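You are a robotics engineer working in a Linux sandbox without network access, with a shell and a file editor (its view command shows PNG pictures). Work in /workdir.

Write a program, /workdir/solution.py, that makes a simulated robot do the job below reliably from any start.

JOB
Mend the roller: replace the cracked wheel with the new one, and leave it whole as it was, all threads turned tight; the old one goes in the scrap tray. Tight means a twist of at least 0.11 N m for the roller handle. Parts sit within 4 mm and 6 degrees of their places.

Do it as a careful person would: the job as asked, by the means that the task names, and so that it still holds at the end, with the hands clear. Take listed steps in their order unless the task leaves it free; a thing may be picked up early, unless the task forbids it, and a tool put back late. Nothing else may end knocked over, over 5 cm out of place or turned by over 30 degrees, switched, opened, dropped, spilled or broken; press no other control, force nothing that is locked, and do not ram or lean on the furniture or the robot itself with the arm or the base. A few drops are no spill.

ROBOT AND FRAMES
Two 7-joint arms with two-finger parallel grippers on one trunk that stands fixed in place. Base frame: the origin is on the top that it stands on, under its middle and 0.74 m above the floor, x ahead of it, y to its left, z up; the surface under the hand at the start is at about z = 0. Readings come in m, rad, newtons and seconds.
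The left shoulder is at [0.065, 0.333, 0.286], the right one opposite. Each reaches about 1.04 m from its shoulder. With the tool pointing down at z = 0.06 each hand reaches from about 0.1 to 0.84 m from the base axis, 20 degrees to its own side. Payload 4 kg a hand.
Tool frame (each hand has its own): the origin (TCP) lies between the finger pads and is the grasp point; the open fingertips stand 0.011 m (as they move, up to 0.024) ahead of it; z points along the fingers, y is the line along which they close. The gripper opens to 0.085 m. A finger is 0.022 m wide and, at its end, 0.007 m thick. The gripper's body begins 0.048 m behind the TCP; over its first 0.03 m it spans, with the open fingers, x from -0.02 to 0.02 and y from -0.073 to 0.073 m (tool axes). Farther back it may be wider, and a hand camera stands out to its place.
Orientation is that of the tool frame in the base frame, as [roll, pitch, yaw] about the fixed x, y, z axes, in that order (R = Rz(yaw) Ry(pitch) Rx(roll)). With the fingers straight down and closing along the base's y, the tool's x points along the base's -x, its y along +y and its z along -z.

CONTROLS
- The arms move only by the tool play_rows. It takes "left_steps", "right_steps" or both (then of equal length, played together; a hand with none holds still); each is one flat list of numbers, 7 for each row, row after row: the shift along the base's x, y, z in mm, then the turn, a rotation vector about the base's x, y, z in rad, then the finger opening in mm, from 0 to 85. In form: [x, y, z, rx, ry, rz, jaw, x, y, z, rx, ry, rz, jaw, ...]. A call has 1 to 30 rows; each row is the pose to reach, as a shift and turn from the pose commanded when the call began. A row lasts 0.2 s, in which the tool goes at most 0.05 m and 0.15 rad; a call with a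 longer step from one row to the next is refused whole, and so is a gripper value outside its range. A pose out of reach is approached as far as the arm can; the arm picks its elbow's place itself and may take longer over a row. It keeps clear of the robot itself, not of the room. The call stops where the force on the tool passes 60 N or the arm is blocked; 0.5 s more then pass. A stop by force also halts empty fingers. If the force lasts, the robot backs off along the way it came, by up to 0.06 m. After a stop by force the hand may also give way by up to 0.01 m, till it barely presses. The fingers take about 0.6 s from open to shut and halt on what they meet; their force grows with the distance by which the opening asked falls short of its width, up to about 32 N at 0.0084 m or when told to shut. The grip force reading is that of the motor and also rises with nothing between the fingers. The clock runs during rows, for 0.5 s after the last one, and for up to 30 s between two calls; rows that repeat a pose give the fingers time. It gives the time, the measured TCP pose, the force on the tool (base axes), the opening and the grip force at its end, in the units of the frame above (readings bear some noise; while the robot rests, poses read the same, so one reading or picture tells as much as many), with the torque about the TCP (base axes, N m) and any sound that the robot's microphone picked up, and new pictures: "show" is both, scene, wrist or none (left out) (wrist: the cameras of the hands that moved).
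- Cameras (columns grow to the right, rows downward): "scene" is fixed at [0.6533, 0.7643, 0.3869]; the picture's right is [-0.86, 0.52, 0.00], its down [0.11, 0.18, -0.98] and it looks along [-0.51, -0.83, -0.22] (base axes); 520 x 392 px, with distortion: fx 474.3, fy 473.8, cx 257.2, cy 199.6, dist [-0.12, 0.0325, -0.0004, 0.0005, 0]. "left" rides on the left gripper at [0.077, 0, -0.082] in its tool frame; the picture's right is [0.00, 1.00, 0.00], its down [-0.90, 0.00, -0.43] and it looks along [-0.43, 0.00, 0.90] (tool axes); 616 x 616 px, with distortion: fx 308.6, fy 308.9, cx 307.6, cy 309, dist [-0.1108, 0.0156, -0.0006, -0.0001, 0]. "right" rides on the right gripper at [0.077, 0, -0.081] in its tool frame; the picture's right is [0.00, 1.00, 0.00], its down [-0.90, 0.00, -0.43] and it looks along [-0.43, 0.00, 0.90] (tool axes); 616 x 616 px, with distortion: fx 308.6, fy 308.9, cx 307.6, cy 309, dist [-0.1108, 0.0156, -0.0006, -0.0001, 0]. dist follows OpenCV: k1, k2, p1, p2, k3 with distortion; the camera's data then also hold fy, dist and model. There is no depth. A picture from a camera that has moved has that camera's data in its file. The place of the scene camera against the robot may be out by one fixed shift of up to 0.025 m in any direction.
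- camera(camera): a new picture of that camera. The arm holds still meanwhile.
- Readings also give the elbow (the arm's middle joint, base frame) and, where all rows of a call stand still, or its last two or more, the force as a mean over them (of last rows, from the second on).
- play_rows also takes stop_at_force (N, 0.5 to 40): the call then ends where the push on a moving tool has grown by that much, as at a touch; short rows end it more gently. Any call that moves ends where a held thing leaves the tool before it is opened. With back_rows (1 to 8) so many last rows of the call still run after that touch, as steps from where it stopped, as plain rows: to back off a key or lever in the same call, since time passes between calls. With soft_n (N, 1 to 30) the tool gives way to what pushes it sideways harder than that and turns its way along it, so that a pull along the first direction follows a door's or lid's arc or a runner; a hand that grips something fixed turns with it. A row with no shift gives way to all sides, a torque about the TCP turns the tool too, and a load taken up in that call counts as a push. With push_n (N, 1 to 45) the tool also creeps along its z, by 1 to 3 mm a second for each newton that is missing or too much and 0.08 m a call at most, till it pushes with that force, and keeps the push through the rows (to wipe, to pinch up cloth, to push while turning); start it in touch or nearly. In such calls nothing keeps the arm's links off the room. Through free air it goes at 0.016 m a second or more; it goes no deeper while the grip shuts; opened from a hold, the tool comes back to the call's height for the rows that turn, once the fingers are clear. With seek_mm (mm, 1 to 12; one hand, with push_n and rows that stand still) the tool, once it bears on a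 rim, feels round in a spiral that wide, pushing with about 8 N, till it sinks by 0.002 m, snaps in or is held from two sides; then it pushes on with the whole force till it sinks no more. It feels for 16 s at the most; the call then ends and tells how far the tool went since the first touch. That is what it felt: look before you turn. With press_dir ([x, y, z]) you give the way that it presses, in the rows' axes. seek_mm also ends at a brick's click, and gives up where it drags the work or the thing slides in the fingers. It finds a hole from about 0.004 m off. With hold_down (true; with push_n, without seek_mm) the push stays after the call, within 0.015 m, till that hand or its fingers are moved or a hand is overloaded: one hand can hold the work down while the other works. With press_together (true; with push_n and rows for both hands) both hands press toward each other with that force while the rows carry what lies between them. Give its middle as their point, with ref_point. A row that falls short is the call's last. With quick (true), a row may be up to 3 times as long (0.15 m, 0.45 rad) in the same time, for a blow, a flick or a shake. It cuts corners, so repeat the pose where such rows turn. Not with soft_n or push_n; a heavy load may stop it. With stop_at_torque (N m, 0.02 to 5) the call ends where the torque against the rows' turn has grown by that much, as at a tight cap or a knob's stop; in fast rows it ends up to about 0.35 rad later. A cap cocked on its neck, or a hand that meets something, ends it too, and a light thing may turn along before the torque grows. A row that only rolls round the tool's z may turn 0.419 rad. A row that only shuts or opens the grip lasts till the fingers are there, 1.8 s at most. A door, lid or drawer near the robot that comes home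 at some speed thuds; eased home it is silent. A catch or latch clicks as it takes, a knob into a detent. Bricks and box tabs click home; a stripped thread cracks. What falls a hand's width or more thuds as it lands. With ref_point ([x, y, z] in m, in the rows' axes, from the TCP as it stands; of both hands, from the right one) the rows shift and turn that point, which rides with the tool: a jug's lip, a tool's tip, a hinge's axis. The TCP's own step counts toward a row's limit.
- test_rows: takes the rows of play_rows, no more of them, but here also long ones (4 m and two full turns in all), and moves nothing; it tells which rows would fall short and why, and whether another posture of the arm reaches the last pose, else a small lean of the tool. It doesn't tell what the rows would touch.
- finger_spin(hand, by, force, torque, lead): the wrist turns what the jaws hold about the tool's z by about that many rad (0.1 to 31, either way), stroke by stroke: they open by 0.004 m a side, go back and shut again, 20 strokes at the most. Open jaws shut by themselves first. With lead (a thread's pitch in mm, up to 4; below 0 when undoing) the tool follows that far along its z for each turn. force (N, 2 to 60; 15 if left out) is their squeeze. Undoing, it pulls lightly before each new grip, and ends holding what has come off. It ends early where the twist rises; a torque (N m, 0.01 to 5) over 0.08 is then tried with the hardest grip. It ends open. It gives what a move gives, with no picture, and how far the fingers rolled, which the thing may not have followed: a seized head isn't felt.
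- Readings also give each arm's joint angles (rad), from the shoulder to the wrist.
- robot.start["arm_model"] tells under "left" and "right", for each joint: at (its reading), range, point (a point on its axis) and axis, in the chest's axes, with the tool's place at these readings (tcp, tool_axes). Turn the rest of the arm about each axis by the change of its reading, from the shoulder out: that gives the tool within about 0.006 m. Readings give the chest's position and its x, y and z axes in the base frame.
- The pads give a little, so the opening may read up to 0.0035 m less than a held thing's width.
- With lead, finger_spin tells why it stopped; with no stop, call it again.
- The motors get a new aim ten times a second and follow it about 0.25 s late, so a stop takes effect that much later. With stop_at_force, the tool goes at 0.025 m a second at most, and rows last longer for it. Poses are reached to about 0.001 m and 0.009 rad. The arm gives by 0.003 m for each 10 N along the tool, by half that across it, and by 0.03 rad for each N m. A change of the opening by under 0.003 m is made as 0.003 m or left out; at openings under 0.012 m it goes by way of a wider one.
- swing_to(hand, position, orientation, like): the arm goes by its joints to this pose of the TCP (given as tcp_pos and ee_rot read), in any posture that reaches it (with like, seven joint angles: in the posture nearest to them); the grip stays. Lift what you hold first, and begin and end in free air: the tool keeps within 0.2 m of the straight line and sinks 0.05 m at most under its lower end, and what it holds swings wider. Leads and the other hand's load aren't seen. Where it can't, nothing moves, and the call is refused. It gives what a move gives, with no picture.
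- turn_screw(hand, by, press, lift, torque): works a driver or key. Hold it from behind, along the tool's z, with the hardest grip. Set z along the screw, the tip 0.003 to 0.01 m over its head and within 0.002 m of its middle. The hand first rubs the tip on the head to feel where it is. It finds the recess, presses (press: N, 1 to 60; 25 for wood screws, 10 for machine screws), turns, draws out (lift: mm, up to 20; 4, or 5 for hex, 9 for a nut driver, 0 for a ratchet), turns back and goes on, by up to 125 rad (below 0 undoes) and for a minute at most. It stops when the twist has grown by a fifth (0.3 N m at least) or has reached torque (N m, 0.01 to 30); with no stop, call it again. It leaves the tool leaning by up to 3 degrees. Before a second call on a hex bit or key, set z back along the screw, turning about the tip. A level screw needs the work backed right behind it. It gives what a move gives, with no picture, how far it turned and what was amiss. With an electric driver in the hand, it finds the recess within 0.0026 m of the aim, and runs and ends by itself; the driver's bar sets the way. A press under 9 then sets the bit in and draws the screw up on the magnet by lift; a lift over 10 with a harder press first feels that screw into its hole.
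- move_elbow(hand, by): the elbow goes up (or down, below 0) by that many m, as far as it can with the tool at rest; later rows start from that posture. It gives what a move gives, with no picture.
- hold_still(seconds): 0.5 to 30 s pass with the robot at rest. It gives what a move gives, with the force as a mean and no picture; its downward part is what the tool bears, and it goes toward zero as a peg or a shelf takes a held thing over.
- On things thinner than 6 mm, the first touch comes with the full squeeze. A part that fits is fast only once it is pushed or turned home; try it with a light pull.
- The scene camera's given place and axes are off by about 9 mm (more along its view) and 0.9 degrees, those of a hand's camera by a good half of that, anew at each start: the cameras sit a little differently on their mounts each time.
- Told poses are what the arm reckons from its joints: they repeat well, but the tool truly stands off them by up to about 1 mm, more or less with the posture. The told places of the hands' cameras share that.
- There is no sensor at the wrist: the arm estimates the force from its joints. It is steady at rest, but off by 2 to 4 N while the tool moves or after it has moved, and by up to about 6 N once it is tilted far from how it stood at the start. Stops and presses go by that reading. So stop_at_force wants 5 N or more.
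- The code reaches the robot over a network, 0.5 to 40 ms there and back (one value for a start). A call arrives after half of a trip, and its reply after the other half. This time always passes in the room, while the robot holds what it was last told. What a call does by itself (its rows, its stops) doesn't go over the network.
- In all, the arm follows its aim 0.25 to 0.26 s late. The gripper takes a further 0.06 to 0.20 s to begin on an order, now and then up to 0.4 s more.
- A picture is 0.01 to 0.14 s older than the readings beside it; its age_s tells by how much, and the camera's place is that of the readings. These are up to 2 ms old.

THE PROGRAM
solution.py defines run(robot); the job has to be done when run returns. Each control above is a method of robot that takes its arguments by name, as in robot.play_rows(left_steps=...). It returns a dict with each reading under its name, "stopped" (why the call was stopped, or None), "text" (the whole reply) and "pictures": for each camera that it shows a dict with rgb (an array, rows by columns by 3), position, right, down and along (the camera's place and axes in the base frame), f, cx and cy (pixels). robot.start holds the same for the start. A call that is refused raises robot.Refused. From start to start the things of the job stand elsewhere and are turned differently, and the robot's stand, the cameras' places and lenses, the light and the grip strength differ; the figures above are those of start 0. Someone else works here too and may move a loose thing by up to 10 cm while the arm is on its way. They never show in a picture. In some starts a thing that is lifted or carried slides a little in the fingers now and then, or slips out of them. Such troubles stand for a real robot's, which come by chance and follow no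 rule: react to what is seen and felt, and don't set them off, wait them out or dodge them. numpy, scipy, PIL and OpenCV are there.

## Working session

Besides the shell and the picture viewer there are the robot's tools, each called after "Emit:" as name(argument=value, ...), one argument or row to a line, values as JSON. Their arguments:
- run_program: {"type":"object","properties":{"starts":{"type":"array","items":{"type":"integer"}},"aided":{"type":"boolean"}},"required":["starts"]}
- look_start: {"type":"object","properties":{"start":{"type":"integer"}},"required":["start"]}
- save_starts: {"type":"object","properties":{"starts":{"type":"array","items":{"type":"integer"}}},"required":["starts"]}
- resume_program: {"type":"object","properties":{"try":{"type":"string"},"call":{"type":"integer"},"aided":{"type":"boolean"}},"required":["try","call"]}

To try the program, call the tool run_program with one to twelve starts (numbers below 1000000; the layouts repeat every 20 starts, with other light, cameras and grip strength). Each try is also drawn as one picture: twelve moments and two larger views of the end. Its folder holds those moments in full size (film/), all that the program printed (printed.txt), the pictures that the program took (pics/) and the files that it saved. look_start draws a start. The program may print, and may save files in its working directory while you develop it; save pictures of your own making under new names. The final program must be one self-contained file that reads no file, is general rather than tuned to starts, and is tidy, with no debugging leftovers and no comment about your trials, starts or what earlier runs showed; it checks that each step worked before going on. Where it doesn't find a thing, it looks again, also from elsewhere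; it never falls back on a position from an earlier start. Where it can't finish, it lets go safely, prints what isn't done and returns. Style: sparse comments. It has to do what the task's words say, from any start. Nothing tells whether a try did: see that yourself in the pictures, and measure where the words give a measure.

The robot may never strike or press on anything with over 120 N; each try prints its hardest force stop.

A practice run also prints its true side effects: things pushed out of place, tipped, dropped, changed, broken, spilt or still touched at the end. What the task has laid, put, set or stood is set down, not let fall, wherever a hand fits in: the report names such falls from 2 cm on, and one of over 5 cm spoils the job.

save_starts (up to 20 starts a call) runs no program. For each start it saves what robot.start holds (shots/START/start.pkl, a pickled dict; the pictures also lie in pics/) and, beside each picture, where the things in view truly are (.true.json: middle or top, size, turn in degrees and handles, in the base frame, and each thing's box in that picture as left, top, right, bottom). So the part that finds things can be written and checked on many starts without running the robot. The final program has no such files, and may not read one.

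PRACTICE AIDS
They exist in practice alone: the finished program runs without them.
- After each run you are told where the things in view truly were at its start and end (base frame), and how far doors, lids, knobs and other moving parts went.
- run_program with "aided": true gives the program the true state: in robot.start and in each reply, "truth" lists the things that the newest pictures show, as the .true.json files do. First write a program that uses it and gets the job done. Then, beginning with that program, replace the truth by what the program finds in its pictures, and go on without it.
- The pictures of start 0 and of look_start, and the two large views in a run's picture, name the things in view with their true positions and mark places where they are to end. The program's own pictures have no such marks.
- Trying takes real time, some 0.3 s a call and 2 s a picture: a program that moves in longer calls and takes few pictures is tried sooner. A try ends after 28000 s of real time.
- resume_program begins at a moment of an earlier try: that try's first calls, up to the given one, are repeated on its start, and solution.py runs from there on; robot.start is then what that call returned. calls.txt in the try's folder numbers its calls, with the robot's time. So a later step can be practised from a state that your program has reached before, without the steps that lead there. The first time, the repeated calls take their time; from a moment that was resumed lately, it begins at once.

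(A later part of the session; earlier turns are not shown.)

```bash
cd /workdir && cat dev/a_vision.py
```

```text
"""Mends the dough roller: handle off, parts off down to the cracked wheel, new wheel on, all back, handle tight."""
import copy
import itertools

import cv2
import numpy as np
from scipy.ndimage import map_coordinates, maximum_filter
from scipy.spatial.transform import Rotation as Rot

rad = np.radians
norm = np.linalg.norm
UP = np.array([0.0, 0.0, 1.0])
SPIKE_STEP = rad(36)
MOUNT_SPREAD = np.array([0.005, 0.005, 0.01, 0.01, 0.01, 0.01])
CELL = 0.002
GRID = np.stack(np.meshgrid(np.arange(-0.2, 1.0, CELL), np.arange(-0.85, 0.85, CELL), indexing='ij'), -1)


def wrap(angle, period=2 * np.pi):
    return (angle + period / 2) % period - period / 2


def about(x=0.0, y=0.0, z=0.0):
    return Rot.from_euler('xyz', [x, y, z]).as_matrix()


def heading(vector):
    return np.arctan2(vector[1], vector[0])


def at(place, z):
    return np.array([place[0], place[1], z])


def apart(a, b):
    return np.hypot(a[0] - b[0], a[1] - b[1])


def lathe(profile, sides=48):
    """Corners, in m, of a round solid given as (radius, height) pairs in mm."""
    a = np.arange(sides) * 2 * np.pi / sides
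    return np.concatenate([np.c_[r * np.cos(a), r * np.sin(a), np.full(sides, z)] for r, z in profile]) / 1000


def disc(radius):
    return lathe([(radius - 0.85, -6), (radius, -5.15), (radius, 5.15), (radius - 0.85, 6)])


class Shape:
    """A kind of part: convex solids about its middle, the colour mix that outlines it, and how it is gripped."""

    def __init__(self, solids, tint, width, jaw, depth):
        self.solids, self.tint, self.width, self.jaw, self.depth = solids, tint, width, jaw, depth
        self.corners = np.concatenate(solids)
        self.half = self.corners[:, 2].max()
        self.radius = self.corners[:, 0].max()
        self.likely = 0.4 if tint is None else 0.55


SPIKE = lathe([(3.95, 18), (1.6, 27.45), (0.9, 28.05)], 16)[:, [2, 0, 1]]
WHEEL = Shape([disc(19.1)] + [SPIKE @ about(z=k * SPIKE_STEP).T for k in range(10)], None, 0.0543, 0.070, 0.011)
SPACER = Shape([disc(11.7)], (-1.7, 0, 1), 0.0228, 0.040, 0.019)
HANDLE = Shape([lathe([(14.5, -35), (14.95, -32), (11.3, -26.9)]),
                lathe([(11.3, -26.9), (12.55, -10), (13.2, 10.3), (12.3, 28.5), (7.75, 35)])], (1, -1, 0), 0.0264, 0.046, 0.021)
SEATS = [0.0902 + 0.01185 * k for k in range(9)]
HANDLE_SEAT = 0.229
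STUD_TOP, PITCH = 0.207, 0.00125
TRAY_SIZE = np.array([0.130, 0.110])
TRAY_RIM, TRAY_FLOOR = 0.025, 0.004


def finger_length(opening):
    return np.interp(opening, [0.025, 0.055, 0.070, 0.085], [0.0248, 0.0205, 0.0165, 0.011])


class Camera:
    """A camera's colour balance, and how it truly sits on its mount: a shift and a turn in its own axes."""

    def __init__(self, picture):
        colours = picture['rgb'][::4, ::4].reshape(-1, 3) + 1.0
        tones = colours / colours.mean(1, keepdims=True)
        greyish = (colours.max(1) < 245) & (colours.min(1) > 60) & (np.ptp(tones, axis=1) < 0.3)
        self.balance = np.float32(1 / np.median(tones[greyish], 0) if greyish.any() else np.ones(3))
        self.mount = np.zeros(6)
        self.calibrated = False


class View:
    def __init__(self, picture, camera):
        self.lens, self.camera = picture, camera
        self.place = np.array(picture['position'], float)
        self.axes = Rot.from_matrix(np.column_stack([picture[k] for k in ('right', 'down', 'along')])).as_matrix()
        self.rgb = cv2.GaussianBlur(picture['rgb'] * camera.balance, (0, 0), 0.7)
        self.usable = np.pad(np.ones(np.subtract(self.rgb.shape[:2], 6), np.uint8), 3)

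    def mounted(self, mount):
        view = copy.copy(self)
        view.camera = copy.copy(self.camera)
        view.camera.mount = mount
        return view

    def pixels(self, points, mount=None):
        mount = self.camera.mount if mount is None else mount
        q = (points - self.place - self.axes @ mount[:3]) @ (self.axes @ Rot.from_rotvec(mount[3:]).as_matrix())
        x, y = (np.clip(q[..., k] / np.maximum(q[..., 2], 1e-3), -2.5, 2.5) for k in (0, 1))
        k1, k2, p1, p2, k3 = self.lens['dist']
        r = np.minimum(x * x + y * y, 3.0)
        gain = 1 + r * (k1 + r * (k2 + r * k3))
        u = self.lens['f'] * (x * gain + 2 * p1 * x * y + p2 * (r + 2 * x * x)) + self.lens['cx']
        v = self.lens['fy'] * (y * gain + 2 * p2 * x * y + p1 * (r + 2 * y * y)) + self.lens['cy']
        return np.where(q[..., 2:] > 1e-3, np.stack([u, v], -1), -1e4)

    def hide(self, points):
        cv2.fillConvexPoly(self.usable, cv2.convexHull(np.round(self.pixels(points)).astype(np.int32)), 0)

    def hide_fingers(self, tcp, axes, opening):
        gap, tip = opening / 2 - 0.0012, finger_length(opening) + 0.0015
        pad = [(0.0125, gap, tip), (0.0125, gap + 0.011, tip), (0.0125, gap, tip - 0.04), (0.0125, gap + 0.018, tip - 0.04)]
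        link = [(0.019, gap + 0.003, tip - 0.034), (0.019, gap + 0.024, tip - 0.036), (0.02, 0.008, -0.06), (0.02, 0.07, -0.06)]
        palm = [(0.02, 0.0, -0.052), (0.02, 0.05, -0.052), (0.035, 0.0, -0.07), (0.035, 0.07, -0.07)]
        for side in (1, -1):
            for corners in (pad, link, palm):
                self.hide(tcp + np.concatenate([np.multiply(corners, (x, side, 1)) for x in (1, -1)]) @ axes.T)

    def shows(self, uv):
        return map_coordinates(self.usable, [uv[..., 1], uv[..., 0]], order=0) > 0

    def flat(self, image, z, grid=GRID):
        """The image as laid out on the level plane at z, and where that plane is in sight."""
        uv = self.pixels(np.dstack([grid, np.full(grid.shape[:2], z)])).astype(np.float32)
        near = norm(grid - self.place[:2], axis=2) < 1.5 * (self.place[2] - z)
        return (cv2.remap(image, uv, None, cv2.INTER_LINEAR, borderMode=cv2.BORDER_REPLICATE),
                near & (cv2.remap(self.usable, uv, None, cv2.INTER_NEAREST) > 0))

    def contrast(self, a, b):
        return (self.rgb[..., a] - self.rgb[..., b]) / (self.rgb[..., a] + self.rgb[..., b] + 10)

    def red(self):
        return (self.contrast(0, 1) - 1.5 * abs(self.contrast(1, 2)) > 0.15).astype(np.float32)

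    def blue(self):
        return ((self.contrast(2, 0) > 0.18) & (self.rgb[..., 0] < 90)).astype(np.float32)

    def bare(self):
        """Pixels of plain grey table top."""
        shade = cv2.GaussianBlur(np.log(self.rgb + 25), (0, 0), 1.3)
        slope = np.hypot(cv2.Sobel(shade, -1, 1, 0), cv2.Sobel(shade, -1, 0, 1)).max(2) / 8
        warm = cv2.blur(self.contrast(0, 2), (5, 5))
        return ((slope < 0.03) & (warm < 0.11)).astype(np.float32)


def outline(shape, view, centre, turn):
    """Points of the shape, in its own axes, that lie on its outline in the view, with outward normals in the picture."""
    hulls = []
    for solid in shape.solids:
        uv = view.pixels(centre + solid @ turn.T)
        order = cv2.convexHull(uv.astype(np.float32), returnPoints=False).ravel()
        side = np.roll(uv[order], -1, 0) - uv[order]
        length = norm(side, axis=1) + 1e-9
        hulls.append((solid[order], uv[order], side, length, side[:, ::-1] * (1, -1) / length[:, None]))
    points, normals = [], []
    for k, (corner, start, side, length, normal) in enumerate(hulls):
        run = np.r_[0, np.cumsum(length)]
        along = np.arange(1.0, run[-1], 2.5)
        i = np.searchsorted(run, along) - 1
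        share = ((along - run[i]) / length[i])[:, None]
        uv = start[i] + side[i] * share
        keep = np.ones(len(i), bool)
        for _, other, _, _, facing in hulls[:k] + hulls[k + 1:]:
            keep &= (uv @ facing.T - (other * facing).sum(1)).max(1) > 0.5
        points.append((corner[i] * (1 - share) + np.roll(corner, -1, 0)[i] * share)[keep])
        normals.append(normal[i][keep])
    return np.concatenate(points), np.concatenate(normals)


def step_out(shape, view, uv, direction):
    """How much the colour changes over one pixel in the given direction, as it would on leaving the shape."""
    ahead, behind = (cv2.remap(view.rgb, (uv + s * direction).astype(np.float32), None, cv2.INTER_LINEAR,
                               borderMode=cv2.BORDER_REPLICATE) for s in (0.5, -0.5))
    return norm(behind - ahead, axis=2) / np.sqrt(3) if shape.tint is None else (behind - ahead) @ np.float32(shape.tint)


def best_shift(shape, view, centre, turn, slack):
    points, normals = outline(shape, view, centre, turn)
    if len(points) < 8:
        return 0.0, np.zeros(2)
    every = max(1, len(points) // 90)
    uv, normals = view.pixels(centre + points[::every] @ turn.T), normals[::every, None]
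    span = min(45.0, slack * view.lens['f'] / norm(centre - view.place))
    steps = np.linspace(-span, span, 2 * int(span / 1.5 + 1) + 1)
    shifts = np.stack(np.meshgrid(steps, steps), -1).reshape(-1, 2)
    uv = uv[:, None] + shifts
    across = step_out(shape, view, uv, normals) - abs(step_out(shape, view, uv, normals[..., ::-1] * (1, -1)))
    score = (np.clip(across / 6, -0.3, 1) * view.shows(uv)).mean(0)
    return score.max(), shifts[score.argmax()]


def find_edges(shape, view, centre, turn, shift, reach):
    points, normals = outline(shape, view, centre, turn)
    uv = view.pixels(centre + points @ turn.T) + shift
    seen = view.shows(uv)
    if seen.sum() < 8:
        return None
    points, normals, uv = points[seen], normals[seen], uv[seen]
    offsets = np.arange(-reach - 0.5, reach + 0.6, 0.5)
    step = step_out(shape, view, uv[:, None] + normals[:, None] * offsets[:, None], normals[:, None])
    i = step[:, 1:-1].argmax(1) + 1
    a, b, c = (step[np.arange(len(i)), i + k] for k in (-1, 0, 1))
    offset = offsets[i] + 0.5 * np.clip(0.5 * (a - c) / np.minimum(a - 2 * b + c, -1e-6), -1, 1)
    return view, points, normals, uv + normals * offset[:, None], (b > 3) & (b >= a) & (b >= c), seen.mean()


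class Fit:
    """The pose in which a shape's outline lies on the edges of the views.

    It starts from the best of the given turns, within slack of the centre. spread is the doubt about shift and turn,
    in the shape's own axes. A given mount is fitted too. quality is the share of the outline that was found.
    """

    def __init__(self, shape, views, centre, turns, spread, slack, mount=None):
        calibrate = mount is not None
        self.shape, self.centre, self.quality = shape, np.array(centre, float), 0.0
        self.mount = mount if calibrate else views[0].camera.mount
        trials = [[best_shift(shape, view.mounted(self.mount), self.centre, turn, slack) for view in views] for turn in turns]
        best = int(np.argmax([sum(score for score, _ in trial) for trial in trials]))
        self.turn, shifts = turns[best], [shift for _, shift in trials[best]]
        start, weight = (self.centre, self.turn), np.r_[spread, MOUNT_SPREAD if calibrate else []] ** -2.0
        x = np.r_[np.zeros(6), self.mount if calibrate else []]

        def unpack(x):
            return (start[0] + start[1] @ x[:3], start[1] @ Rot.from_rotvec(x[3:6]).as_matrix(),
                    x[6:] if calibrate else self.mount)

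        def misses(x):
            centre, turn, mount = unpack(x)
            return np.concatenate([((view.pixels(centre + points @ turn.T, mount) - found) * normals).sum(1)
                                   for view, points, normals, found, _, _ in edges])

        for reach, scales in ((3.5, (20, 6, 2, 1)), (3, (1, 0.7)), (2.5, (0.7, 0.5)), (2.5, (0.5, 0.5))):
            edges = [find_edges(shape, view.mounted(self.mount), self.centre, self.turn, shift, reach)
                     for view, shift in zip(views, shifts)]
            edges = [e for e in edges if e]
            if not edges:
                return
            clear = np.concatenate([e[4] for e in edges])
            for scale in scales:
                miss = misses(x)
                slopes = np.column_stack([(misses(x + 1e-6 * unit) - miss) / 1e-6 for unit in np.eye(len(x))])
                weighted = slopes.T * (clear / (1 + (miss / scale) ** 2))
                x = x - np.linalg.solve(weighted @ slopes + np.diag(weight), weighted @ miss + weight * x)
            self.centre, self.turn, self.mount = unpack(x)
            shifts = np.zeros((len(views), 2))
        found = np.split(clear & (abs(misses(x)) < 1.0), np.cumsum([len(e[1]) for e in edges])[:-1])
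        shares = [hit.mean() * min(1.0, e[5] / 0.45) for hit, e in zip(found, edges)]
        self.quality = float(np.sum(shares) / len(views))

    @property
    def yaw(self):
        return heading(self.turn[:, 0])

    @property
    def tilt(self):
        return np.arccos(min(1.0, abs(self.turn[2, 2])))


def fit_with_mount(shape, views, centre, turns, spread, slack):
    """A fit that also finds how the camera sits, tried from several depths since those change the outline's size."""
    first = max((Fit(shape, views, centre, turns, spread, slack, np.r_[0, 0, depth, 0, 0, 0])
                 for depth in np.arange(-3, 4) * 0.008), key=lambda fit: fit.quality)
    second = Fit(shape, views, at(first.centre, centre[2]), [first.turn], spread, 0.003, first.mount)
    return max(first, second, key=lambda fit: fit.quality)


def peaks(score, least, spacing=0.03):
    tops = np.argwhere((score >= least) & (score == maximum_filter(score, int(2 * spacing / CELL) + 1)))
    kept = []
    for i, j in sorted(tops.tolist(), key=lambda ij: -score[ij[0], ij[1]]):
        if all(apart(GRID[i, j], GRID[other]) > spacing for other in kept):
            kept.append((i, j))
    return [GRID[ij] for ij in kept]


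def ring(inner, outer, waves=0):
    span = int(outer / CELL) + 1
    x, y = np.mgrid[-span:span + 1, -span:span + 1] * CELL
    inside = (np.hypot(x, y) >= inner) & (np.hypot(x, y) <= outer)
    return inside * np.exp(1j * waves * np.arctan2(y, x)) / inside.sum()


def mean_over(image, kernel):
    return cv2.filter2D(image.astype(np.float32), -1, kernel.real.astype(np.float32))


def swing_over(image, kernel):
    return np.sqrt(np.maximum(mean_over(image ** 2, kernel) - mean_over(image, kernel) ** 2, 0))


def likeness(shape, view, floor=0.0):
    """For each place on the floor, how much the view looks like the shape there; over 1 is worth a closer look."""
    if shape is WHEEL:
        grey, seen = view.flat(view.rgb.mean(2), floor + 0.009)
        fine = grey - cv2.GaussianBlur(grey, (0, 0), 2)
        band, star, hub = ring(0.0205, 0.027), ring(0.0205, 0.027, 10), ring(0.009, 0.015)
        spikes = np.hypot(mean_over(fine, star), mean_over(fine, star * 1j)) / (swing_over(fine, band) + 1.5)
        bore = mean_over(grey, hub - np.pad(ring(0, 0.003), 6)) / (swing_over(grey, hub) + 2)
        return cv2.dilate(spikes, np.ones((3, 3))) * np.clip(bore / 3, 0, 1) * (mean_over(seen, band) > 0.7) / 0.29
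    colour, seen = view.flat(view.red() if shape is HANDLE else view.blue(), floor + (0.009 if shape is SPACER else 0.02))
    return 4.5 * (mean_over(colour * seen, ring(0, 0.025 if shape is HANDLE else 0.014)) - mean_over(colour, ring(0.05, 0.06)))


def roller_sightings(views):
    """Places where the views agree on a red handle over a red foot, likeliest first."""
    grid, score = GRID[::2, ::2], 0
    for view in views:
        red = cv2.GaussianBlur(view.red(), (0, 0), 3) if view.lens['f'] < view.rgb.shape[1] * 0.7 else \
            0.5 * cv2.GaussianBlur(cv2.dilate(view.red(), np.ones((15, 25))), (0, 0), 4)
        for z, weight in ((0.205, 1), (0.22, 1), (0.235, 1), (0.25, 1), (0.17, -0.5), (0.29, -0.5)):
            uv = view.pixels(np.dstack([grid, np.full(grid.shape[:2], z)]))
            score = score + weight * map_coordinates(red, [uv[..., 1], uv[..., 0]], order=1)
    score = cv2.resize(cv2.GaussianBlur(score, (0, 0), 1), GRID.shape[1::-1])
    return peaks(score, 1.5, 0.06)


def tray_likeness(slopes, yaw):
    axes = about(z=yaw)[:2, :2]
    local, sides = np.moveaxis(np.mgrid[-45:46, -45:46] * CELL, 0, -1) @ axes, []
    for k in (0, 1):
        edge = 0
        for gx, gy, seen in slopes:
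            across, along = (abs(gx * float(axes[0, i]) + gy * float(axes[1, i])) for i in (k, 1 - k))
            edge = edge + cv2.dilate(np.clip((across - 2 * along) / 0.06, 0, 1), np.ones((2, 2))) * seen
        edge = edge / np.maximum(sum(seen for _, _, seen in slopes), 1)
        for sign in (1, -1):
            rim, beyond = ((abs(sign * local[..., k] - TRAY_SIZE[k] / 2 - out) < 0.002)
                           & (abs(local[..., 1 - k]) < TRAY_SIZE[1 - k] / 2 - 0.012) for out in (-0.002, 0.018))
            sides.append(mean_over(edge, rim / rim.sum() - 0.5 * beyond / beyond.sum()))
    return (np.mean(sides, 0) + np.min(sides, 0)) / 2


def find_tray(views, near, within):
    """Middle and yaw of the tray, by its four straight rims; None if the views do not show it."""
    low, high = (np.clip(((near[:2] + s * (within + 0.1) - GRID[0, 0]) / CELL).astype(int), 0, None) for s in (-1, 1))
    grid, slopes = GRID[low[0]:high[0], low[1]:high[1]], []
    for view in views:
        shade, seen = view.flat(np.log(view.rgb.mean(2) + 25), TRAY_RIM - 0.002, grid)
        slopes.append((cv2.Sobel(shade, -1, 0, 1) / 8, cv2.Sobel(shade, -1, 1, 0) / 8, seen))
    best, found = 0.45, None
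    for yaw in rad(np.arange(0, 180, 6)):
        score = tray_likeness(slopes, yaw) * (norm(grid - near[:2], axis=2) < within)
        if score.max() > best:
            best, found = score.max(), (grid[np.unravel_index(score.argmax(), score.shape)], yaw)
    return found
```

```bash
cd /workdir && for s in 60 61 65 66 68 75; do echo "== $s"; cat runs/015_start$s/printed.txt | head -12; done; echo; awk '$1>=1005 && $1<=1290' runs/015_start66/log.txt | cut -c1-190 | head -130
```

```text
== 60
FAIL 2 handle the handle is out of reach at 341..374 [327.3, -15.3, 13.9]
FAIL 9 wheel no free place for the wheel at 748..796 [175.3, 280.1, 5.3]
w2/65 w2/53 w2/52 s2/65 w2/76 w2/56 s2/61 w2/62
The roller is mended and the cracked wheel lies in the scrap tray.
END sim 807 cpu 68 pics 75
== 61
bad grip wheel 828.5
FAIL 8 wheel the wheel is out of reach at 896..936 [200.5, 201.9, 10.0]
hL2/84 h2/68 w2/163 s2/60 s2/54 hL2/87 w2/104 w2/56 hL2/88 hL2/81 h2/63
The roller is mended and the cracked wheel lies in the scrap tray.
END sim 1173 cpu 101 pics 117
== 65
FAIL 8 handle the handle is out of reach at 1029..1058 [12.0, 278.6, 13.8]
w2/67 hL2/99 hL2/104 s2/74 hL4/159 w2/64 s2/70 sL2/172 s2/61 w2/79 w2/52
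The roller is mended and the cracked wheel lies in the scrap tray.
END sim 1255 cpu 85 pics 120
== 66
FAIL 8 wheel the wheel was not found at 760..1011 None
FAIL 9 spacer the spacer is out of reach at 1011..1204 [616.0, -162.0, 11.4]
FAIL 10 handle the handle is out of reach at 1204..1284 [440.0, -196.4, 35.0]
hL2/112 w2/59 w2/62 w2/62 h2/55 w2/72 s2/57 w2/66
The roller is mended and the cracked wheel lies in the scrap tray.
END sim 1284 cpu 138 pics 127
== 68
FAIL 1 wheel the wheel is out of reach at 291..328 [312.7, -52.0, 9.9]
FAIL 4 spacer the spacer is out of reach at 462..631 [615.6, -161.4, 11.5]
FAIL 6 handle the handle is out of reach at 696..731 [422.8, -75.8, 13.9]
w2/62 s2/72 h2/62 h2/65
The roller is mended and the cracked wheel lies in the scrap tray.
END sim 731 cpu 46 pics 65
== 75
FAIL 4 handle the handle is out of reach at 626..661 [39.9, 273.6, 13.8]
s2/55 w2/184 w2/61 w2/65 w2/62 w2/59 w2/75 w2/60 w2/55 w2/67 s2/56
The roller is mended and the cracked wheel lies in the scrap tray.
END sim 1102 cpu 106 pics 106

1008.3   reach r 114 c=1.04 [318.5, -379.2, 419.6] [0.5, -0.2, 127.6] q=[-1.5, 0.5, -2.1, 1.6, 0.4, 1.8, 1.8]
1010.5   reach l 198 c=1.39 [792.7, 279.8, 311.7] [-0.4, 30.1, 30.3] q=[0.5, 0.8, 0.8, 0.8, -0.3, 1.2, -0.5]
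1011.2 CYCLE 9 spacer
1020.7   reach l 114 c=0.87 [304.0, 428.0, 421.5] [-0.7, 0.2, 158.6] q=[1.4, 0.3, 2.3, 1.6, -0.3, 1.7, -1.9]
1027.2   straightened [-1.5  0.5 -2.1  1.6  0.4  1.8  1.8] [-0.3 -0.1 -0.1  1.6 -0.   1.7  2.4] [318.7, -379.9, 419.9] [0.3, 0.2, 127.5]
1033.9   reach r 140 c=0.05 [504.1, 109.6, 100.2] [0.0, -0.0, 107.8] q=[0.6, 1.0, -0.3, 1.0, 0.3, 1.2, 0.9]
1034.6   fit rest spacer 1 [503.7, 109.3, 6.1] yaw -0.1 tilt 0.3 q=0.88 | T spacer [503.0, 109.0, 6.0] -4 0
1036.1   reach r 140 c=0.03 [504.0, 109.4, 100.3] [0.0, -0.0, 107.8] q=[0.6, 1.0, -0.3, 1.1, 0.3, 1.2, 0.9]
1041.8   grip 23.0 [503.6, 109.5, 26.1] [0.0, 0.1, 107.8]
1046.5   reach r 20 c=0.78 [500.1, -101.0, 251.2] [0.1, -0.4, 90.0] q=[0.3, 0.5, -0.3, 1.4, 0.2, 1.3, 1.0]
1046.5 SET_DOWN ['right']
1049.1   ! r  ['heard: thud'] [501.7, 4.5, 250.8] [0.1, -0.2, 90.0] o=31.3 f [-2.0, -1.2, -1.1]
1051.0 DROPPED spacer [501.7, 4.6, 251.1] [0.1, -0.2, 90.0]
1051.7 ASTRAY the spacer slipped from the fingers
1051.7 RECOVER ['spacer']
1056.6   reach r 36 c=0.02 [500.7, -50.6, 258.5] [-0.2, -0.1, 80.2] q=[0.4, 0.6, -0.3, 1.3, 0.2, 1.3, 0.7]
1060.7   reach r 36 c=0.11 [500.4, -51.6, 260.5] [0.1, -0.0, -0.1] q=[0.6, 0.5, 0.0, 1.3, -0.0, 1.3, -0.5]
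1061.4   fit axle spacer 2 [499.7, -54.0, 172.2] yaw 0.2 tilt 0.1 q=0.19 | T wheel [500.0, -52.0, 162.0] 4 0
1061.4   fit axle spacer 2 [496.1, -51.3, 176.4] yaw -0.2 tilt 0.1 q=0.00 | T wheel [500.0, -52.0, 162.0] 4 0
1061.4   fit axle spacer 2 [497.8, -52.1, 182.3] yaw -0.4 tilt 0.1 q=0.10 | T wheel [500.0, -52.0, 162.0] 4 0
1061.4   fit axle spacer 2 [498.1, -51.9, 183.0] yaw -0.4 tilt 0.1 q=0.12 | T wheel [500.0, -52.0, 162.0] 4 0
1061.4   fit axle spacer 2 [498.6, -51.7, 184.0] yaw 0.9 tilt 0.0 q=0.12 | T wheel [500.0, -52.0, 162.0] 4 0
1061.4   fit axle spacer 2 [499.9, -50.1, 189.5] yaw 0.2 tilt 0.0 q=0.10 | T wheel [500.0, -52.0, 162.0] 4 0
1061.4   fit axle spacer 2 [501.1, -49.8, 191.3] yaw -0.3 tilt 0.1 q=0.12 | T wheel [500.0, -52.0, 162.0] 4 0
1061.4   fit axle spacer 2 [501.0, -49.0, 194.3] yaw -0.3 tilt 0.1 q=0.09 | T wheel [500.0, -52.0, 162.0] 4 0
1061.4   fit axle spacer 2 [500.3, -51.0, 213.1] yaw -0.7 tilt 0.1 q=0.15 | T wheel [500.0, -52.0, 162.0] 4 0
1061.4   fit axle spacer 2 [500.4, -50.9, 213.6] yaw -0.8 tilt 0.1 q=0.15 | T wheel [500.0, -52.0, 162.0] 4 0
1061.4   fit axle spacer 2 [500.6, -50.8, 214.0] yaw -0.3 tilt 0.1 q=0.15 | T wheel [500.0, -52.0, 162.0] 4 0
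1061.4   fit axle spacer 2 [500.7, -50.6, 214.3] yaw -0.3 tilt 0.1 q=0.15 | T wheel [500.0, -52.0, 162.0] 4 0
1061.4 SEARCH ['spacer', '']
1064.0   reach r 192 c=0.64 [448.7, 4.4, 320.6] [0.1, 15.0, 0.2] q=[0.9, 0.4, 0.1, 1.4, 0.2, 1.2, -0.9]
1064.7   fit rest spacer 1 [366.4, 34.5, 11.7] yaw 14.9 tilt 89.6 q=1.00 | T spacer [366.0, 35.0, 11.0] -5 90
1067.5   reach r 168 c=0.06 [312.9, 34.6, 321.2] [-0.1, 15.0, -0.3] q=[1.1, 0.2, -0.0, 1.6, 0.3, 1.2, -1.2]
1068.2   fit rest spacer 1 [366.6, 35.0, 11.7] yaw 13.9 tilt 90.0 q=1.00 | T spacer [366.0, 35.0, 11.0] -5 90
1073.3   reach r 12 c=2.17 [358.9, 26.7, 102.0] [-0.2, 35.1, 49.7] q=[0.9, 0.5, 0.0, 2.4, 0.0, -0.3, -0.0]
1074.0   fit rest spacer 1 [366.7, 34.9, 11.6] yaw 13.5 tilt 89.8 q=0.98 | T spacer [366.0, 35.0, 11.0] -5 90
1075.8   reach r 12 c=2.10 [359.7, 26.5, 102.4] [0.2, 35.0, 49.2] q=[0.9, 0.5, 0.0, 2.4, 0.0, -0.3, -0.0]
1082.5   grip 24.1 [358.6, 25.9, 28.3] [0.3, 34.9, 48.6]
1083.6 SET_DOWN ['right', 'right']
1083.6   reach r 0 NONE
1089.7   reach r 79 c=1.45 [449.9, 103.3, 250.6] [0.3, 35.1, 149.9] q=[0.3, 1.0, -0.7, 0.8, 0.0, 1.7, 1.8]
1096.2   let go [450.2, 104.0, 27.8] [-0.2, 35.4, 150.4]
1103.1   straightened [ 0.3  1.2 -0.7  1.   0.1  1.4  1.9] [ 0.5  0.9 -0.3  0.5 -0.3  1.9  1.8] [451.0, 104.4, 338.9] [-0.2, 35.4, 150.3]
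1105.6   reach r 12 c=0.37 [451.8, 103.2, 100.8] [0.1, 45.0, 150.5] q=[0.4, 1.2, -0.4, 0.9, -0.4, 1.5, 2.1]
1106.3   fit rest spacer 1 [439.9, 110.7, 11.6] yaw 6.8 tilt 89.2 q=0.98 | T spacer [440.0, 110.0, 11.0] -11 90
1108.0   reach r 12 c=0.38 [452.6, 103.4, 100.7] [0.0, 45.0, 151.4] q=[0.4, 1.2, -0.4, 0.8, -0.4, 1.5, 2.1]
1114.0   grip 24.1 [452.4, 103.5, 26.5] [-0.0, 44.8, 151.5]
1115.1 SET_DOWN ['right', 'right']
1115.1   reach r 0 NONE
1122.7   reach r 78 c=1.49 [427.9, 117.5, 128.1] [0.1, 43.8, -29.9] q=[0.8, 1.1, -0.9, 1.3, -1.7, -1.7, 0.7]
1128.4   let go [427.9, 116.2, 27.0] [-0.0, 43.9, -30.2]
1134.1   straightened [ 0.8  1.2 -0.9  1.3 -1.7 -1.7  0.7] [ 1.2  0.7 -0.2  1.  -2.3 -1.7  1.3] [427.0, 116.5, 341.1] [-0.1, 44.0, -29.9]
1136.9   reach r 12 c=0.19 [428.0, 116.3, 100.9] [0.1, 45.0, -30.4] q=[1.2, 1.0, -0.1, 1.3, -2.2, -1.3, 0.8]
1137.6   fit rest spacer 1 [440.1, 109.1, 11.6] yaw 5.0 tilt 88.0 q=0.98 | T spacer [440.0, 109.0, 11.0] -13 90
1139.1   reach r 12 c=0.21 [428.5, 117.3, 100.4] [0.2, 44.8, -31.8] q=[1.2, 1.0, -0.1, 1.3, -2.2, -1.3, 0.8]
1144.9   grip 24.1 [427.2, 116.9, 25.6] [0.2, 44.8, -32.2]
1146.0 SET_DOWN ['right', 'right']
1146.0   reach r 0 NONE
1151.0   reach r 78 c=0.77 [601.5, -161.4, 125.6] [-0.2, 42.8, 0.4] q=[0.4, 0.6, -0.2, 2.1, -1.0, -0.5, 0.7]
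1156.7   let go [601.3, -162.9, 25.5] [-0.2, 42.7, -0.3]
1159.8   reach r 12 c=0.13 [601.6, -162.4, 100.6] [-0.0, 45.1, 0.3] q=[0.3, 0.7, -0.2, 2.1, -0.8, -0.6, 0.5]
1160.5   fit rest spacer 1 [615.5, -162.4, 11.7] yaw 0.3 tilt 89.0 q=1.00 | T spacer [615.0, -163.0, 11.0] -17 90
1162.1   reach r 12 c=0.15 [601.4, -163.5, 101.7] [-0.0, 45.1, 0.3] q=[0.3, 0.7, -0.2, 2.1, -0.8, -0.6, 0.5]
1168.0   grip 24.1 [600.5, -162.6, 26.0] [0.0, 45.0, 0.8]
1169.1 SET_DOWN ['right', 'right']
1169.1   reach r 0 NONE
1174.1   reach r 77 c=1.48 [427.4, 118.1, 125.5] [-0.2, 44.3, -29.8] q=[1.1, 0.9, -0.2, 1.3, -2.2, -1.3, 0.9]
1179.6   let go [427.7, 116.6, 25.9] [-0.3, 44.3, -29.5]
1182.7   reach r 12 c=0.20 [428.5, 116.7, 101.2] [-0.1, 44.7, -30.5] q=[1.2, 1.0, -0.2, 1.3, -2.2, -1.3, 0.8]
1183.4   fit rest spacer 1 [440.2, 109.6, 11.6] yaw 5.9 tilt 88.4 q=1.00 | T spacer [440.0, 110.0, 11.0] -12 90
1185.0   reach r 12 c=0.19 [427.4, 117.1, 101.1] [0.1, 45.2, -30.0] q=[1.2, 1.0, -0.2, 1.3, -2.2, -1.3, 0.8]
1190.9   grip 24.1 [428.0, 116.7, 26.0] [-0.1, 44.8, -30.0]
1192.2 SET_DOWN ['right', 'right']
1192.2   reach r 0 NONE
1197.2   reach r 78 c=0.77 [603.4, -161.8, 126.5] [0.1, 43.3, 0.1] q=[0.3, 0.6, -0.2, 2.1, -1.0, -0.5, 0.7]
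1202.8   let go [602.3, -161.8, 25.9] [0.1, 43.3, -0.4]
1204.5 CYCLE 10 handle
1208.8   reach r 140 c=0.00 [439.7, -193.7, 130.2] [-0.1, -0.0, 0.4] q=[-0.2, 0.6, -0.8, 1.9, -2.6, -0.9, 2.3]
1209.5   fit rest handle 1 [439.7, -194.5, 35.0] yaw -0.4 tilt 0.8 q=0.95 | T roller  [439.0, -195.0, 35.0] 17 0
1211.0   reach r 140 c=0.00 [440.5, -195.3, 130.4] [-0.1, 0.1, -0.1] q=[-0.2, 0.6, -0.7, 1.9, -2.6, -0.9, 2.3]
1216.9   grip 25.9 [440.0, -194.0, 56.1] [0.0, 0.1, -0.1]
1221.8 DROPPED handle [440.4, -194.3, 189.4] [0.1, 0.2, -0.1]
1222.5 ASTRAY the handle slipped from the fingers
1222.5 RECOVER ['handle']
1224.0 SEARCH ['handle', '']
1226.5   reach r 168 c=0.03 [387.7, -194.6, 321.3] [-0.2, 14.8, 360.0] q=[-0.5, -0.0, -0.9, 1.9, -3.0, -1.1, 2.7]
1227.2   fit rest handle 1 [439.6, -194.5, 35.0] yaw 0.0 tilt 0.8 q=1.00 | T roller  [439.0, -194.0, 35.0] 9 0
1227.2   reach r 168 NONE
1227.2   reach r 180 NONE
1227.2   reach r 114 NONE
1247.5   reach l 198 c=1.01 [585.0, -125.1, 311.6] [-0.1, 30.2, -60.1] q=[0.9, 0.6, 0.5, 1.1, -0.7, 1.0, 0.8]
1254.4   reach l 114 c=0.77 [364.1, 444.7, 420.1] [-0.4, -0.3, -117.3] q=[0.3, 0.0, 0.6, 1.5, 0.0, 1.6, 2.4]
1254.4   reach r 192 NONE
1254.4   reach r 114 NONE
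1267.8   reach l 168 c=0.39 [96.9, -112.1, 321.9] [-0.1, 15.1, -90.1] q=[1.0, 0.2, -0.6, 1.7, 0.1, 1.1, -0.0]
1268.5   fit rest handle 1 [452.9, -196.4, 35.0] yaw 0.2 tilt 0.8 q=1.00 | T roller  [439.0, -194.0, 35.0] 9 0
1268.5   reach r 114 NONE
1278.3   reach l 192 c=0.39 [512.2, -36.3, 310.4] [0.1, 29.9, -90.1] q=[0.3, 0.5, -0.2, 1.3, -0.4, 1.1, 1.3]
1279.1   fit rest handle 1 [440.0, -196.4, 35.0] yaw -0.2 tilt 0.9 q=1.00 | T roller  [439.0, -194.0, 35.0] 9 0
1284.3   reach l 114 c=0.73 [362.7, 444.6, 419.7] [0.1, 0.3, -117.6] q=[-0.3, 0.0, 0.1, 1.5, -0.0, 1.6, 2.4]
1284.3   reach r 140 NONE
1284.3   reach r 114 NONE
1284.3   reach l 140 NONE
1284.3 WITHDRAW []
```

```bash
cd /workdir && awk '$1>=748 && $1<=800' runs/015_start60/log.txt | grep -v "fit axle" | cut -c1-170 | head -50; echo ======; awk '$1>=360 && $1<=375' runs/015_start60/log.txt | grep -v "fit axle" | cut -c1-170 | head; echo =====; awk '$1>=815 && $1<=837' runs/015_start61/log.txt | grep -v "fit axle" | cut -c1-170 | head -20; grep -h "tray" runs/015_start6[018]/log.txt | head
```

```text
 748.6 CYCLE 9 wheel
 750.1   reach r 70 c=0.00 [311.0, 174.3, 95.5] [-0.1, -0.1, 60.0] q=[0.8, 0.9, -0.5, 1.3, 0.4, 1.0, -0.4]
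 750.8   fit rest wheel 1 [312.3, 175.3, 5.3] yaw -11.7 tilt 1.6 q=0.97 
 752.7   reach r 70 c=0.00 [312.7, 174.9, 96.0] [-0.1, -0.1, 60.5] q=[0.8, 0.9, -0.5, 1.3, 0.4, 1.1, -0.4]
 758.9   grip 54.2 [312.9, 174.6, 21.5] [0.2, 0.1, 60.2]
 763.6   reach r 10 c=0.66 [183.9, 4.3, 247.4] [0.2, -1.4, 71.8] q=[0.6, 0.3, -0.7, 1.8, 0.2, 1.1, -0.2]
 763.6 SET_DOWN ['right']
 767.1   ! r  ['heard: thud, thud'] [279.8, 131.5, 250.0] [0.1, -1.4, 62.6] o=62.6 f [-0.3, -0.4, -1.3]
 769.4 DROPPED wheel [279.6, 131.4, 249.6] [0.1, -1.3, 62.6]
 770.1 ASTRAY the wheel slipped from the fingers
 770.1 RECOVER ['wheel']
 771.7 SEARCH ['wheel', '']
 774.0   reach r 192 c=0.04 [252.8, 85.2, 321.2] [-0.3, 15.0, 60.0] q=[0.6, 0.2, -0.6, 1.6, 0.2, 1.1, -0.3]
 774.7   fit rest wheel 1 [293.5, -46.0, 6.0] yaw 3.4 tilt 0.4 q=0.90 
 774.7   fit rest wheel 1 [176.1, 279.2, 6.0] yaw -14.5 tilt 0.2 q=0.43 
 777.9   reach r 168 c=0.08 [176.1, 226.6, 320.9] [0.2, 15.2, 89.9] q=[0.9, 0.5, -0.8, 1.3, 0.4, 1.2, -0.1]
 778.6   fit rest wheel 1 [175.2, 281.6, 6.0] yaw -13.9 tilt 0.1 q=0.59 
 784.9   reach r 70 c=0.68 [178.1, 282.3, 98.4] [-0.1, -11.0, 22.6] q=[1.2, 1.1, -0.3, 0.9, 0.1, 1.4, -1.0]
 785.6   fit rest wheel 1 [175.3, 280.1, 5.3] yaw -14.4 tilt 1.9 q=0.93 
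 785.6   not allowed [175.3, 280.1, 96.4] [0.0, 0.0, 21.6] right hand would fall short: row 3 (row 3: the arm would meet the other arm; short by 0.002 m and 0.105 rad; an
 785.6   not allowed [175.3, 280.1, 96.4] [0.0, 0.0, -14.4] right hand would fall short: row 3 (row 3: the arm would meet the other arm; short by 0.0 m and 0.052 rad; ano
 787.6   reach r 70 c=0.33 [177.0, 280.8, 96.0] [0.0, -6.0, 21.2] q=[1.2, 1.0, -0.3, 1.0, 0.2, 1.3, -1.1]
 794.1   grip 54.2 [177.4, 281.5, 22.0] [-0.2, -6.0, 21.7]
 795.2   not allowed [161.6, 24.9, 248.6] [-0.2, -7.9, 36.1] right hand would fall short: row 1, 2 (row 1: the arm would meet the other arm; short by 0.137 m and 0.0 rad;
 795.2   not allowed [152.6, 52.6, 248.6] [-0.2, -7.9, 0.1] right hand would fall short: row 1, 2 (row 1: the arm would meet the other arm; short by 0.137 m and 0.0 rad; 
 795.2   not allowed [185.1, 7.9, 248.6] [-0.2, -7.9, 72.1] right hand would fall short: row 1, 2 (row 1: the arm would meet the other arm; short by 0.137 m and 0.0 rad; 
 795.2   not allowed [214.1, 7.9, 248.6] [-0.2, -7.9, 108.1] right hand would fall short: row 1, 2 (row 1: the arm would meet the other arm; short by 0.137 m and 0.0 rad;
 795.2   not allowed [237.6, 25.0, 248.6] [-0.2, -7.9, 144.1] right hand would fall short: row 1, 2 (row 1: the arm would meet the other arm; short by 0.137 m and 0.0 rad
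 795.2   not allowed [161.5, 80.2, 248.6] [-0.2, -7.9, -35.9] right hand would fall short: row 1, 2 (row 1: the arm would meet the other arm; short by 0.137 m and 0.0 rad
 795.2   not allowed [246.5, 52.6, 248.6] [-0.2, -7.9, 180.1] right hand would fall short: row 1, 2, 3 (row 1: the arm would meet the other arm; short by 0.137 m and 0.0 
 795.2   not allowed [185.0, 97.3, 248.6] [-0.2, -7.9, -71.9] right hand would fall short: row 1, 2 (row 1: the arm would meet the other arm; short by 0.137 m and 0.0 rad
 795.2   not allowed [237.6, 80.2, 248.6] [-0.2, -7.9, 216.1] right hand would fall short: row 1, 2, 3, 4, 5, 6, 7 (row 1: the arm would meet the other arm; short by 0.13
 795.2   reach r 10 NONE
 796.3   in hand wheel True [-1.6, -0.3, 18.2] axis [-6.1, 0.9] yaw -0.1 q=0.76  [173.8, 279.9, 44.0]
 796.3 SET_DOWN ['right']
 796.3   not allowed [315.2, 175.5, 250.0] [0.0, -6.1, 30.0] right hand would fall short: row 1 (row 1: the arm would meet the other arm; short by 0.137 m and 0.0 rad; an
 796.3   not allowed [314.1, 176.9, 250.0] [0.0, -6.1, 60.0] right hand would fall short: row 1, 2 (row 1: the arm would meet the other arm; short by 0.137 m and 0.0 rad;
 796.3   not allowed [315.5, 173.7, 250.0] [0.0, -6.1, 0.0] right hand would fall short: row 1 (row 1: the arm would meet the other arm; short by 0.137 m and 0.0 rad; ano
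 796.3   not allowed [312.3, 177.5, 250.0] [0.0, -6.1, 90.0] right hand would fall short: row 1, 2 (row 1: the arm would meet the other arm; short by 0.137 m and 0.0 rad;
 796.3   not allowed [310.5, 177.2, 250.0] [0.0, -6.1, 120.0] right hand would fall short: row 1, 2 (row 1: the arm would meet the other arm; short by 0.137 m and 0.0 rad
 796.3   not allowed [314.9, 171.9, 250.0] [0.0, -6.1, -30.0] right hand would fall short: row 1, 2 (row 1: the arm would meet the other arm; short by 0.137 m and 0.0 rad
 796.3   not allowed [309.1, 176.1, 250.0] [0.0, -6.1, 150.0] right hand would fall short: row 1, 2 (row 1: the arm would meet the other arm; short by 0.137 m and 0.0 rad
 796.3   not allowed [283.2, 207.5, 250.0] [0.0, -6.1, 30.0] right hand would fall short: row 1 (row 1: the arm would meet the other arm; short by 0.137 m and 0.0 rad; an
 796.3   not allowed [282.1, 208.9, 250.0] [0.0, -6.1, 60.0] right hand would fall short: row 1, 2 (row 1: the arm would meet the other arm; short by 0.137 m and 0.0 rad;
 796.3   not allowed [283.5, 205.7, 250.0] [0.0, -6.1, -0.0] right hand would fall short: row 1 (row 1: the arm would meet the other arm; short by 0.137 m and 0.0 rad; an
 796.3   not allowed [280.3, 209.5, 250.0] [0.0, -6.1, 90.0] right hand would fall short: row 1, 2 (row 1: the arm would meet the other arm; short by 0.137 m and 0.0 rad;
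 796.3   not allowed [341.1, 208.1, 250.0] [0.0, -6.1, 150.0] right hand would fall short: row 1, 2 (row 1: the arm would meet the other arm; short by 0.137 m and 0.0 rad
 796.3   not allowed [278.5, 209.2, 250.0] [0.0, -6.1, 120.0] right hand would fall short: row 1, 2, 3 (row 1: the arm would meet the other arm; short by 0.137 m and 0.0 
 796.3   not allowed [313.6, 174.5, 250.0] [0.0, 0.0, 30.0] right hand would fall short: row 1 (row 1: the arm would meet the other arm; short by 0.137 m and 0.0 rad; ano
 796.3   not allowed [317.4, 173.7, 250.0] [0.0, -12.0, 0.0] right hand would fall short: row 1 (row 1: the arm would meet the other arm; short by 0.137 m and 0.0 rad; an
======
 360.2   reach r 20 c=0.00 [168.8, 12.8, 282.3] [-0.1, 0.6, 52.0] q=[1.8, 0.2, 0.6, 1.8, -0.1, 1.2, -0.2]
 360.2 SET_DOWN ['right']
 363.3   ! r  ['heard: thud'] [312.0, 190.1, 283.3] [0.0, 0.5, 59.6] o=34.3 f [-0.2, -1.0, -0.6]
 365.4 DROPPED handle [312.1, 190.1, 283.2] [0.0, 0.5, 59.6]
 366.1 ASTRAY the handle slipped from the fingers
 366.1 RECOVER ['handle']
 367.6 SEARCH ['handle', '']
 369.6   reach r 192 c=0.03 [285.1, 143.3, 321.3] [0.1, 15.4, 60.1] q=[1.6, 0.4, 0.6, 1.5, -0.2, 1.1, 0.1]
 370.4   fit rest handle 1 [328.1, -15.2, 13.9] yaw -6.3 tilt 89.7 q=1.00 | T roller  [327.0, -16.0, 14.0] 10 90
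 373.8   reach r 168 c=0.03 [301.6, -60.9, 320.5] [-0.1, 14.8, 60.2] q=[1.4, -0.1, 0.6, 1.9, -0.0, 1.0, 0.2]
=====
 815.0   fit rest wheel 1 [205.9, -196.1, 6.0] yaw -6.7 tilt 0.4 q=0.55 | T wheel [208.0, -196.0, 13.0] -9 24
 817.0   reach l 70 c=1.10 [205.8, -195.6, 96.3] [0.3, -0.1, -6.7] q=[1.4, 0.8, 0.1, 1.4, -0.1, 1.0, -1.1]
 823.1   grip 54.0 [205.5, -196.0, 21.5] [-0.1, -0.1, -6.7]
 827.8   reach l 10 c=0.78 [169.0, -8.2, 248.1] [0.4, 0.2, -54.3] q=[1.2, 0.2, -0.1, 1.9, 0.0, 1.1, -0.3]
 828.5   in hand wheel False [0.3, -0.8, 10.6] axis [25.3, 3.7] yaw 0.9 q=0.64 | T wheel [170.0, -10.0, 240.0] 15 24 [169.9, -8.3, 237.4]
 828.5 SET_DOWN ['left']
 832.1   reach l 864 c=0.74 [311.2, -173.9, 249.4] [-0.1, 26.3, -90.0] q=[0.8, 0.4, -0.2, 1.6, -0.3, 0.7, 0.8]
  35.6   tray 9 ([420.0, 32.0], 0)
  36.4   tray 9 ([222.0, 168.0], 90)
  37.2   tray 9 ([284.0, -28.0], 0)
```

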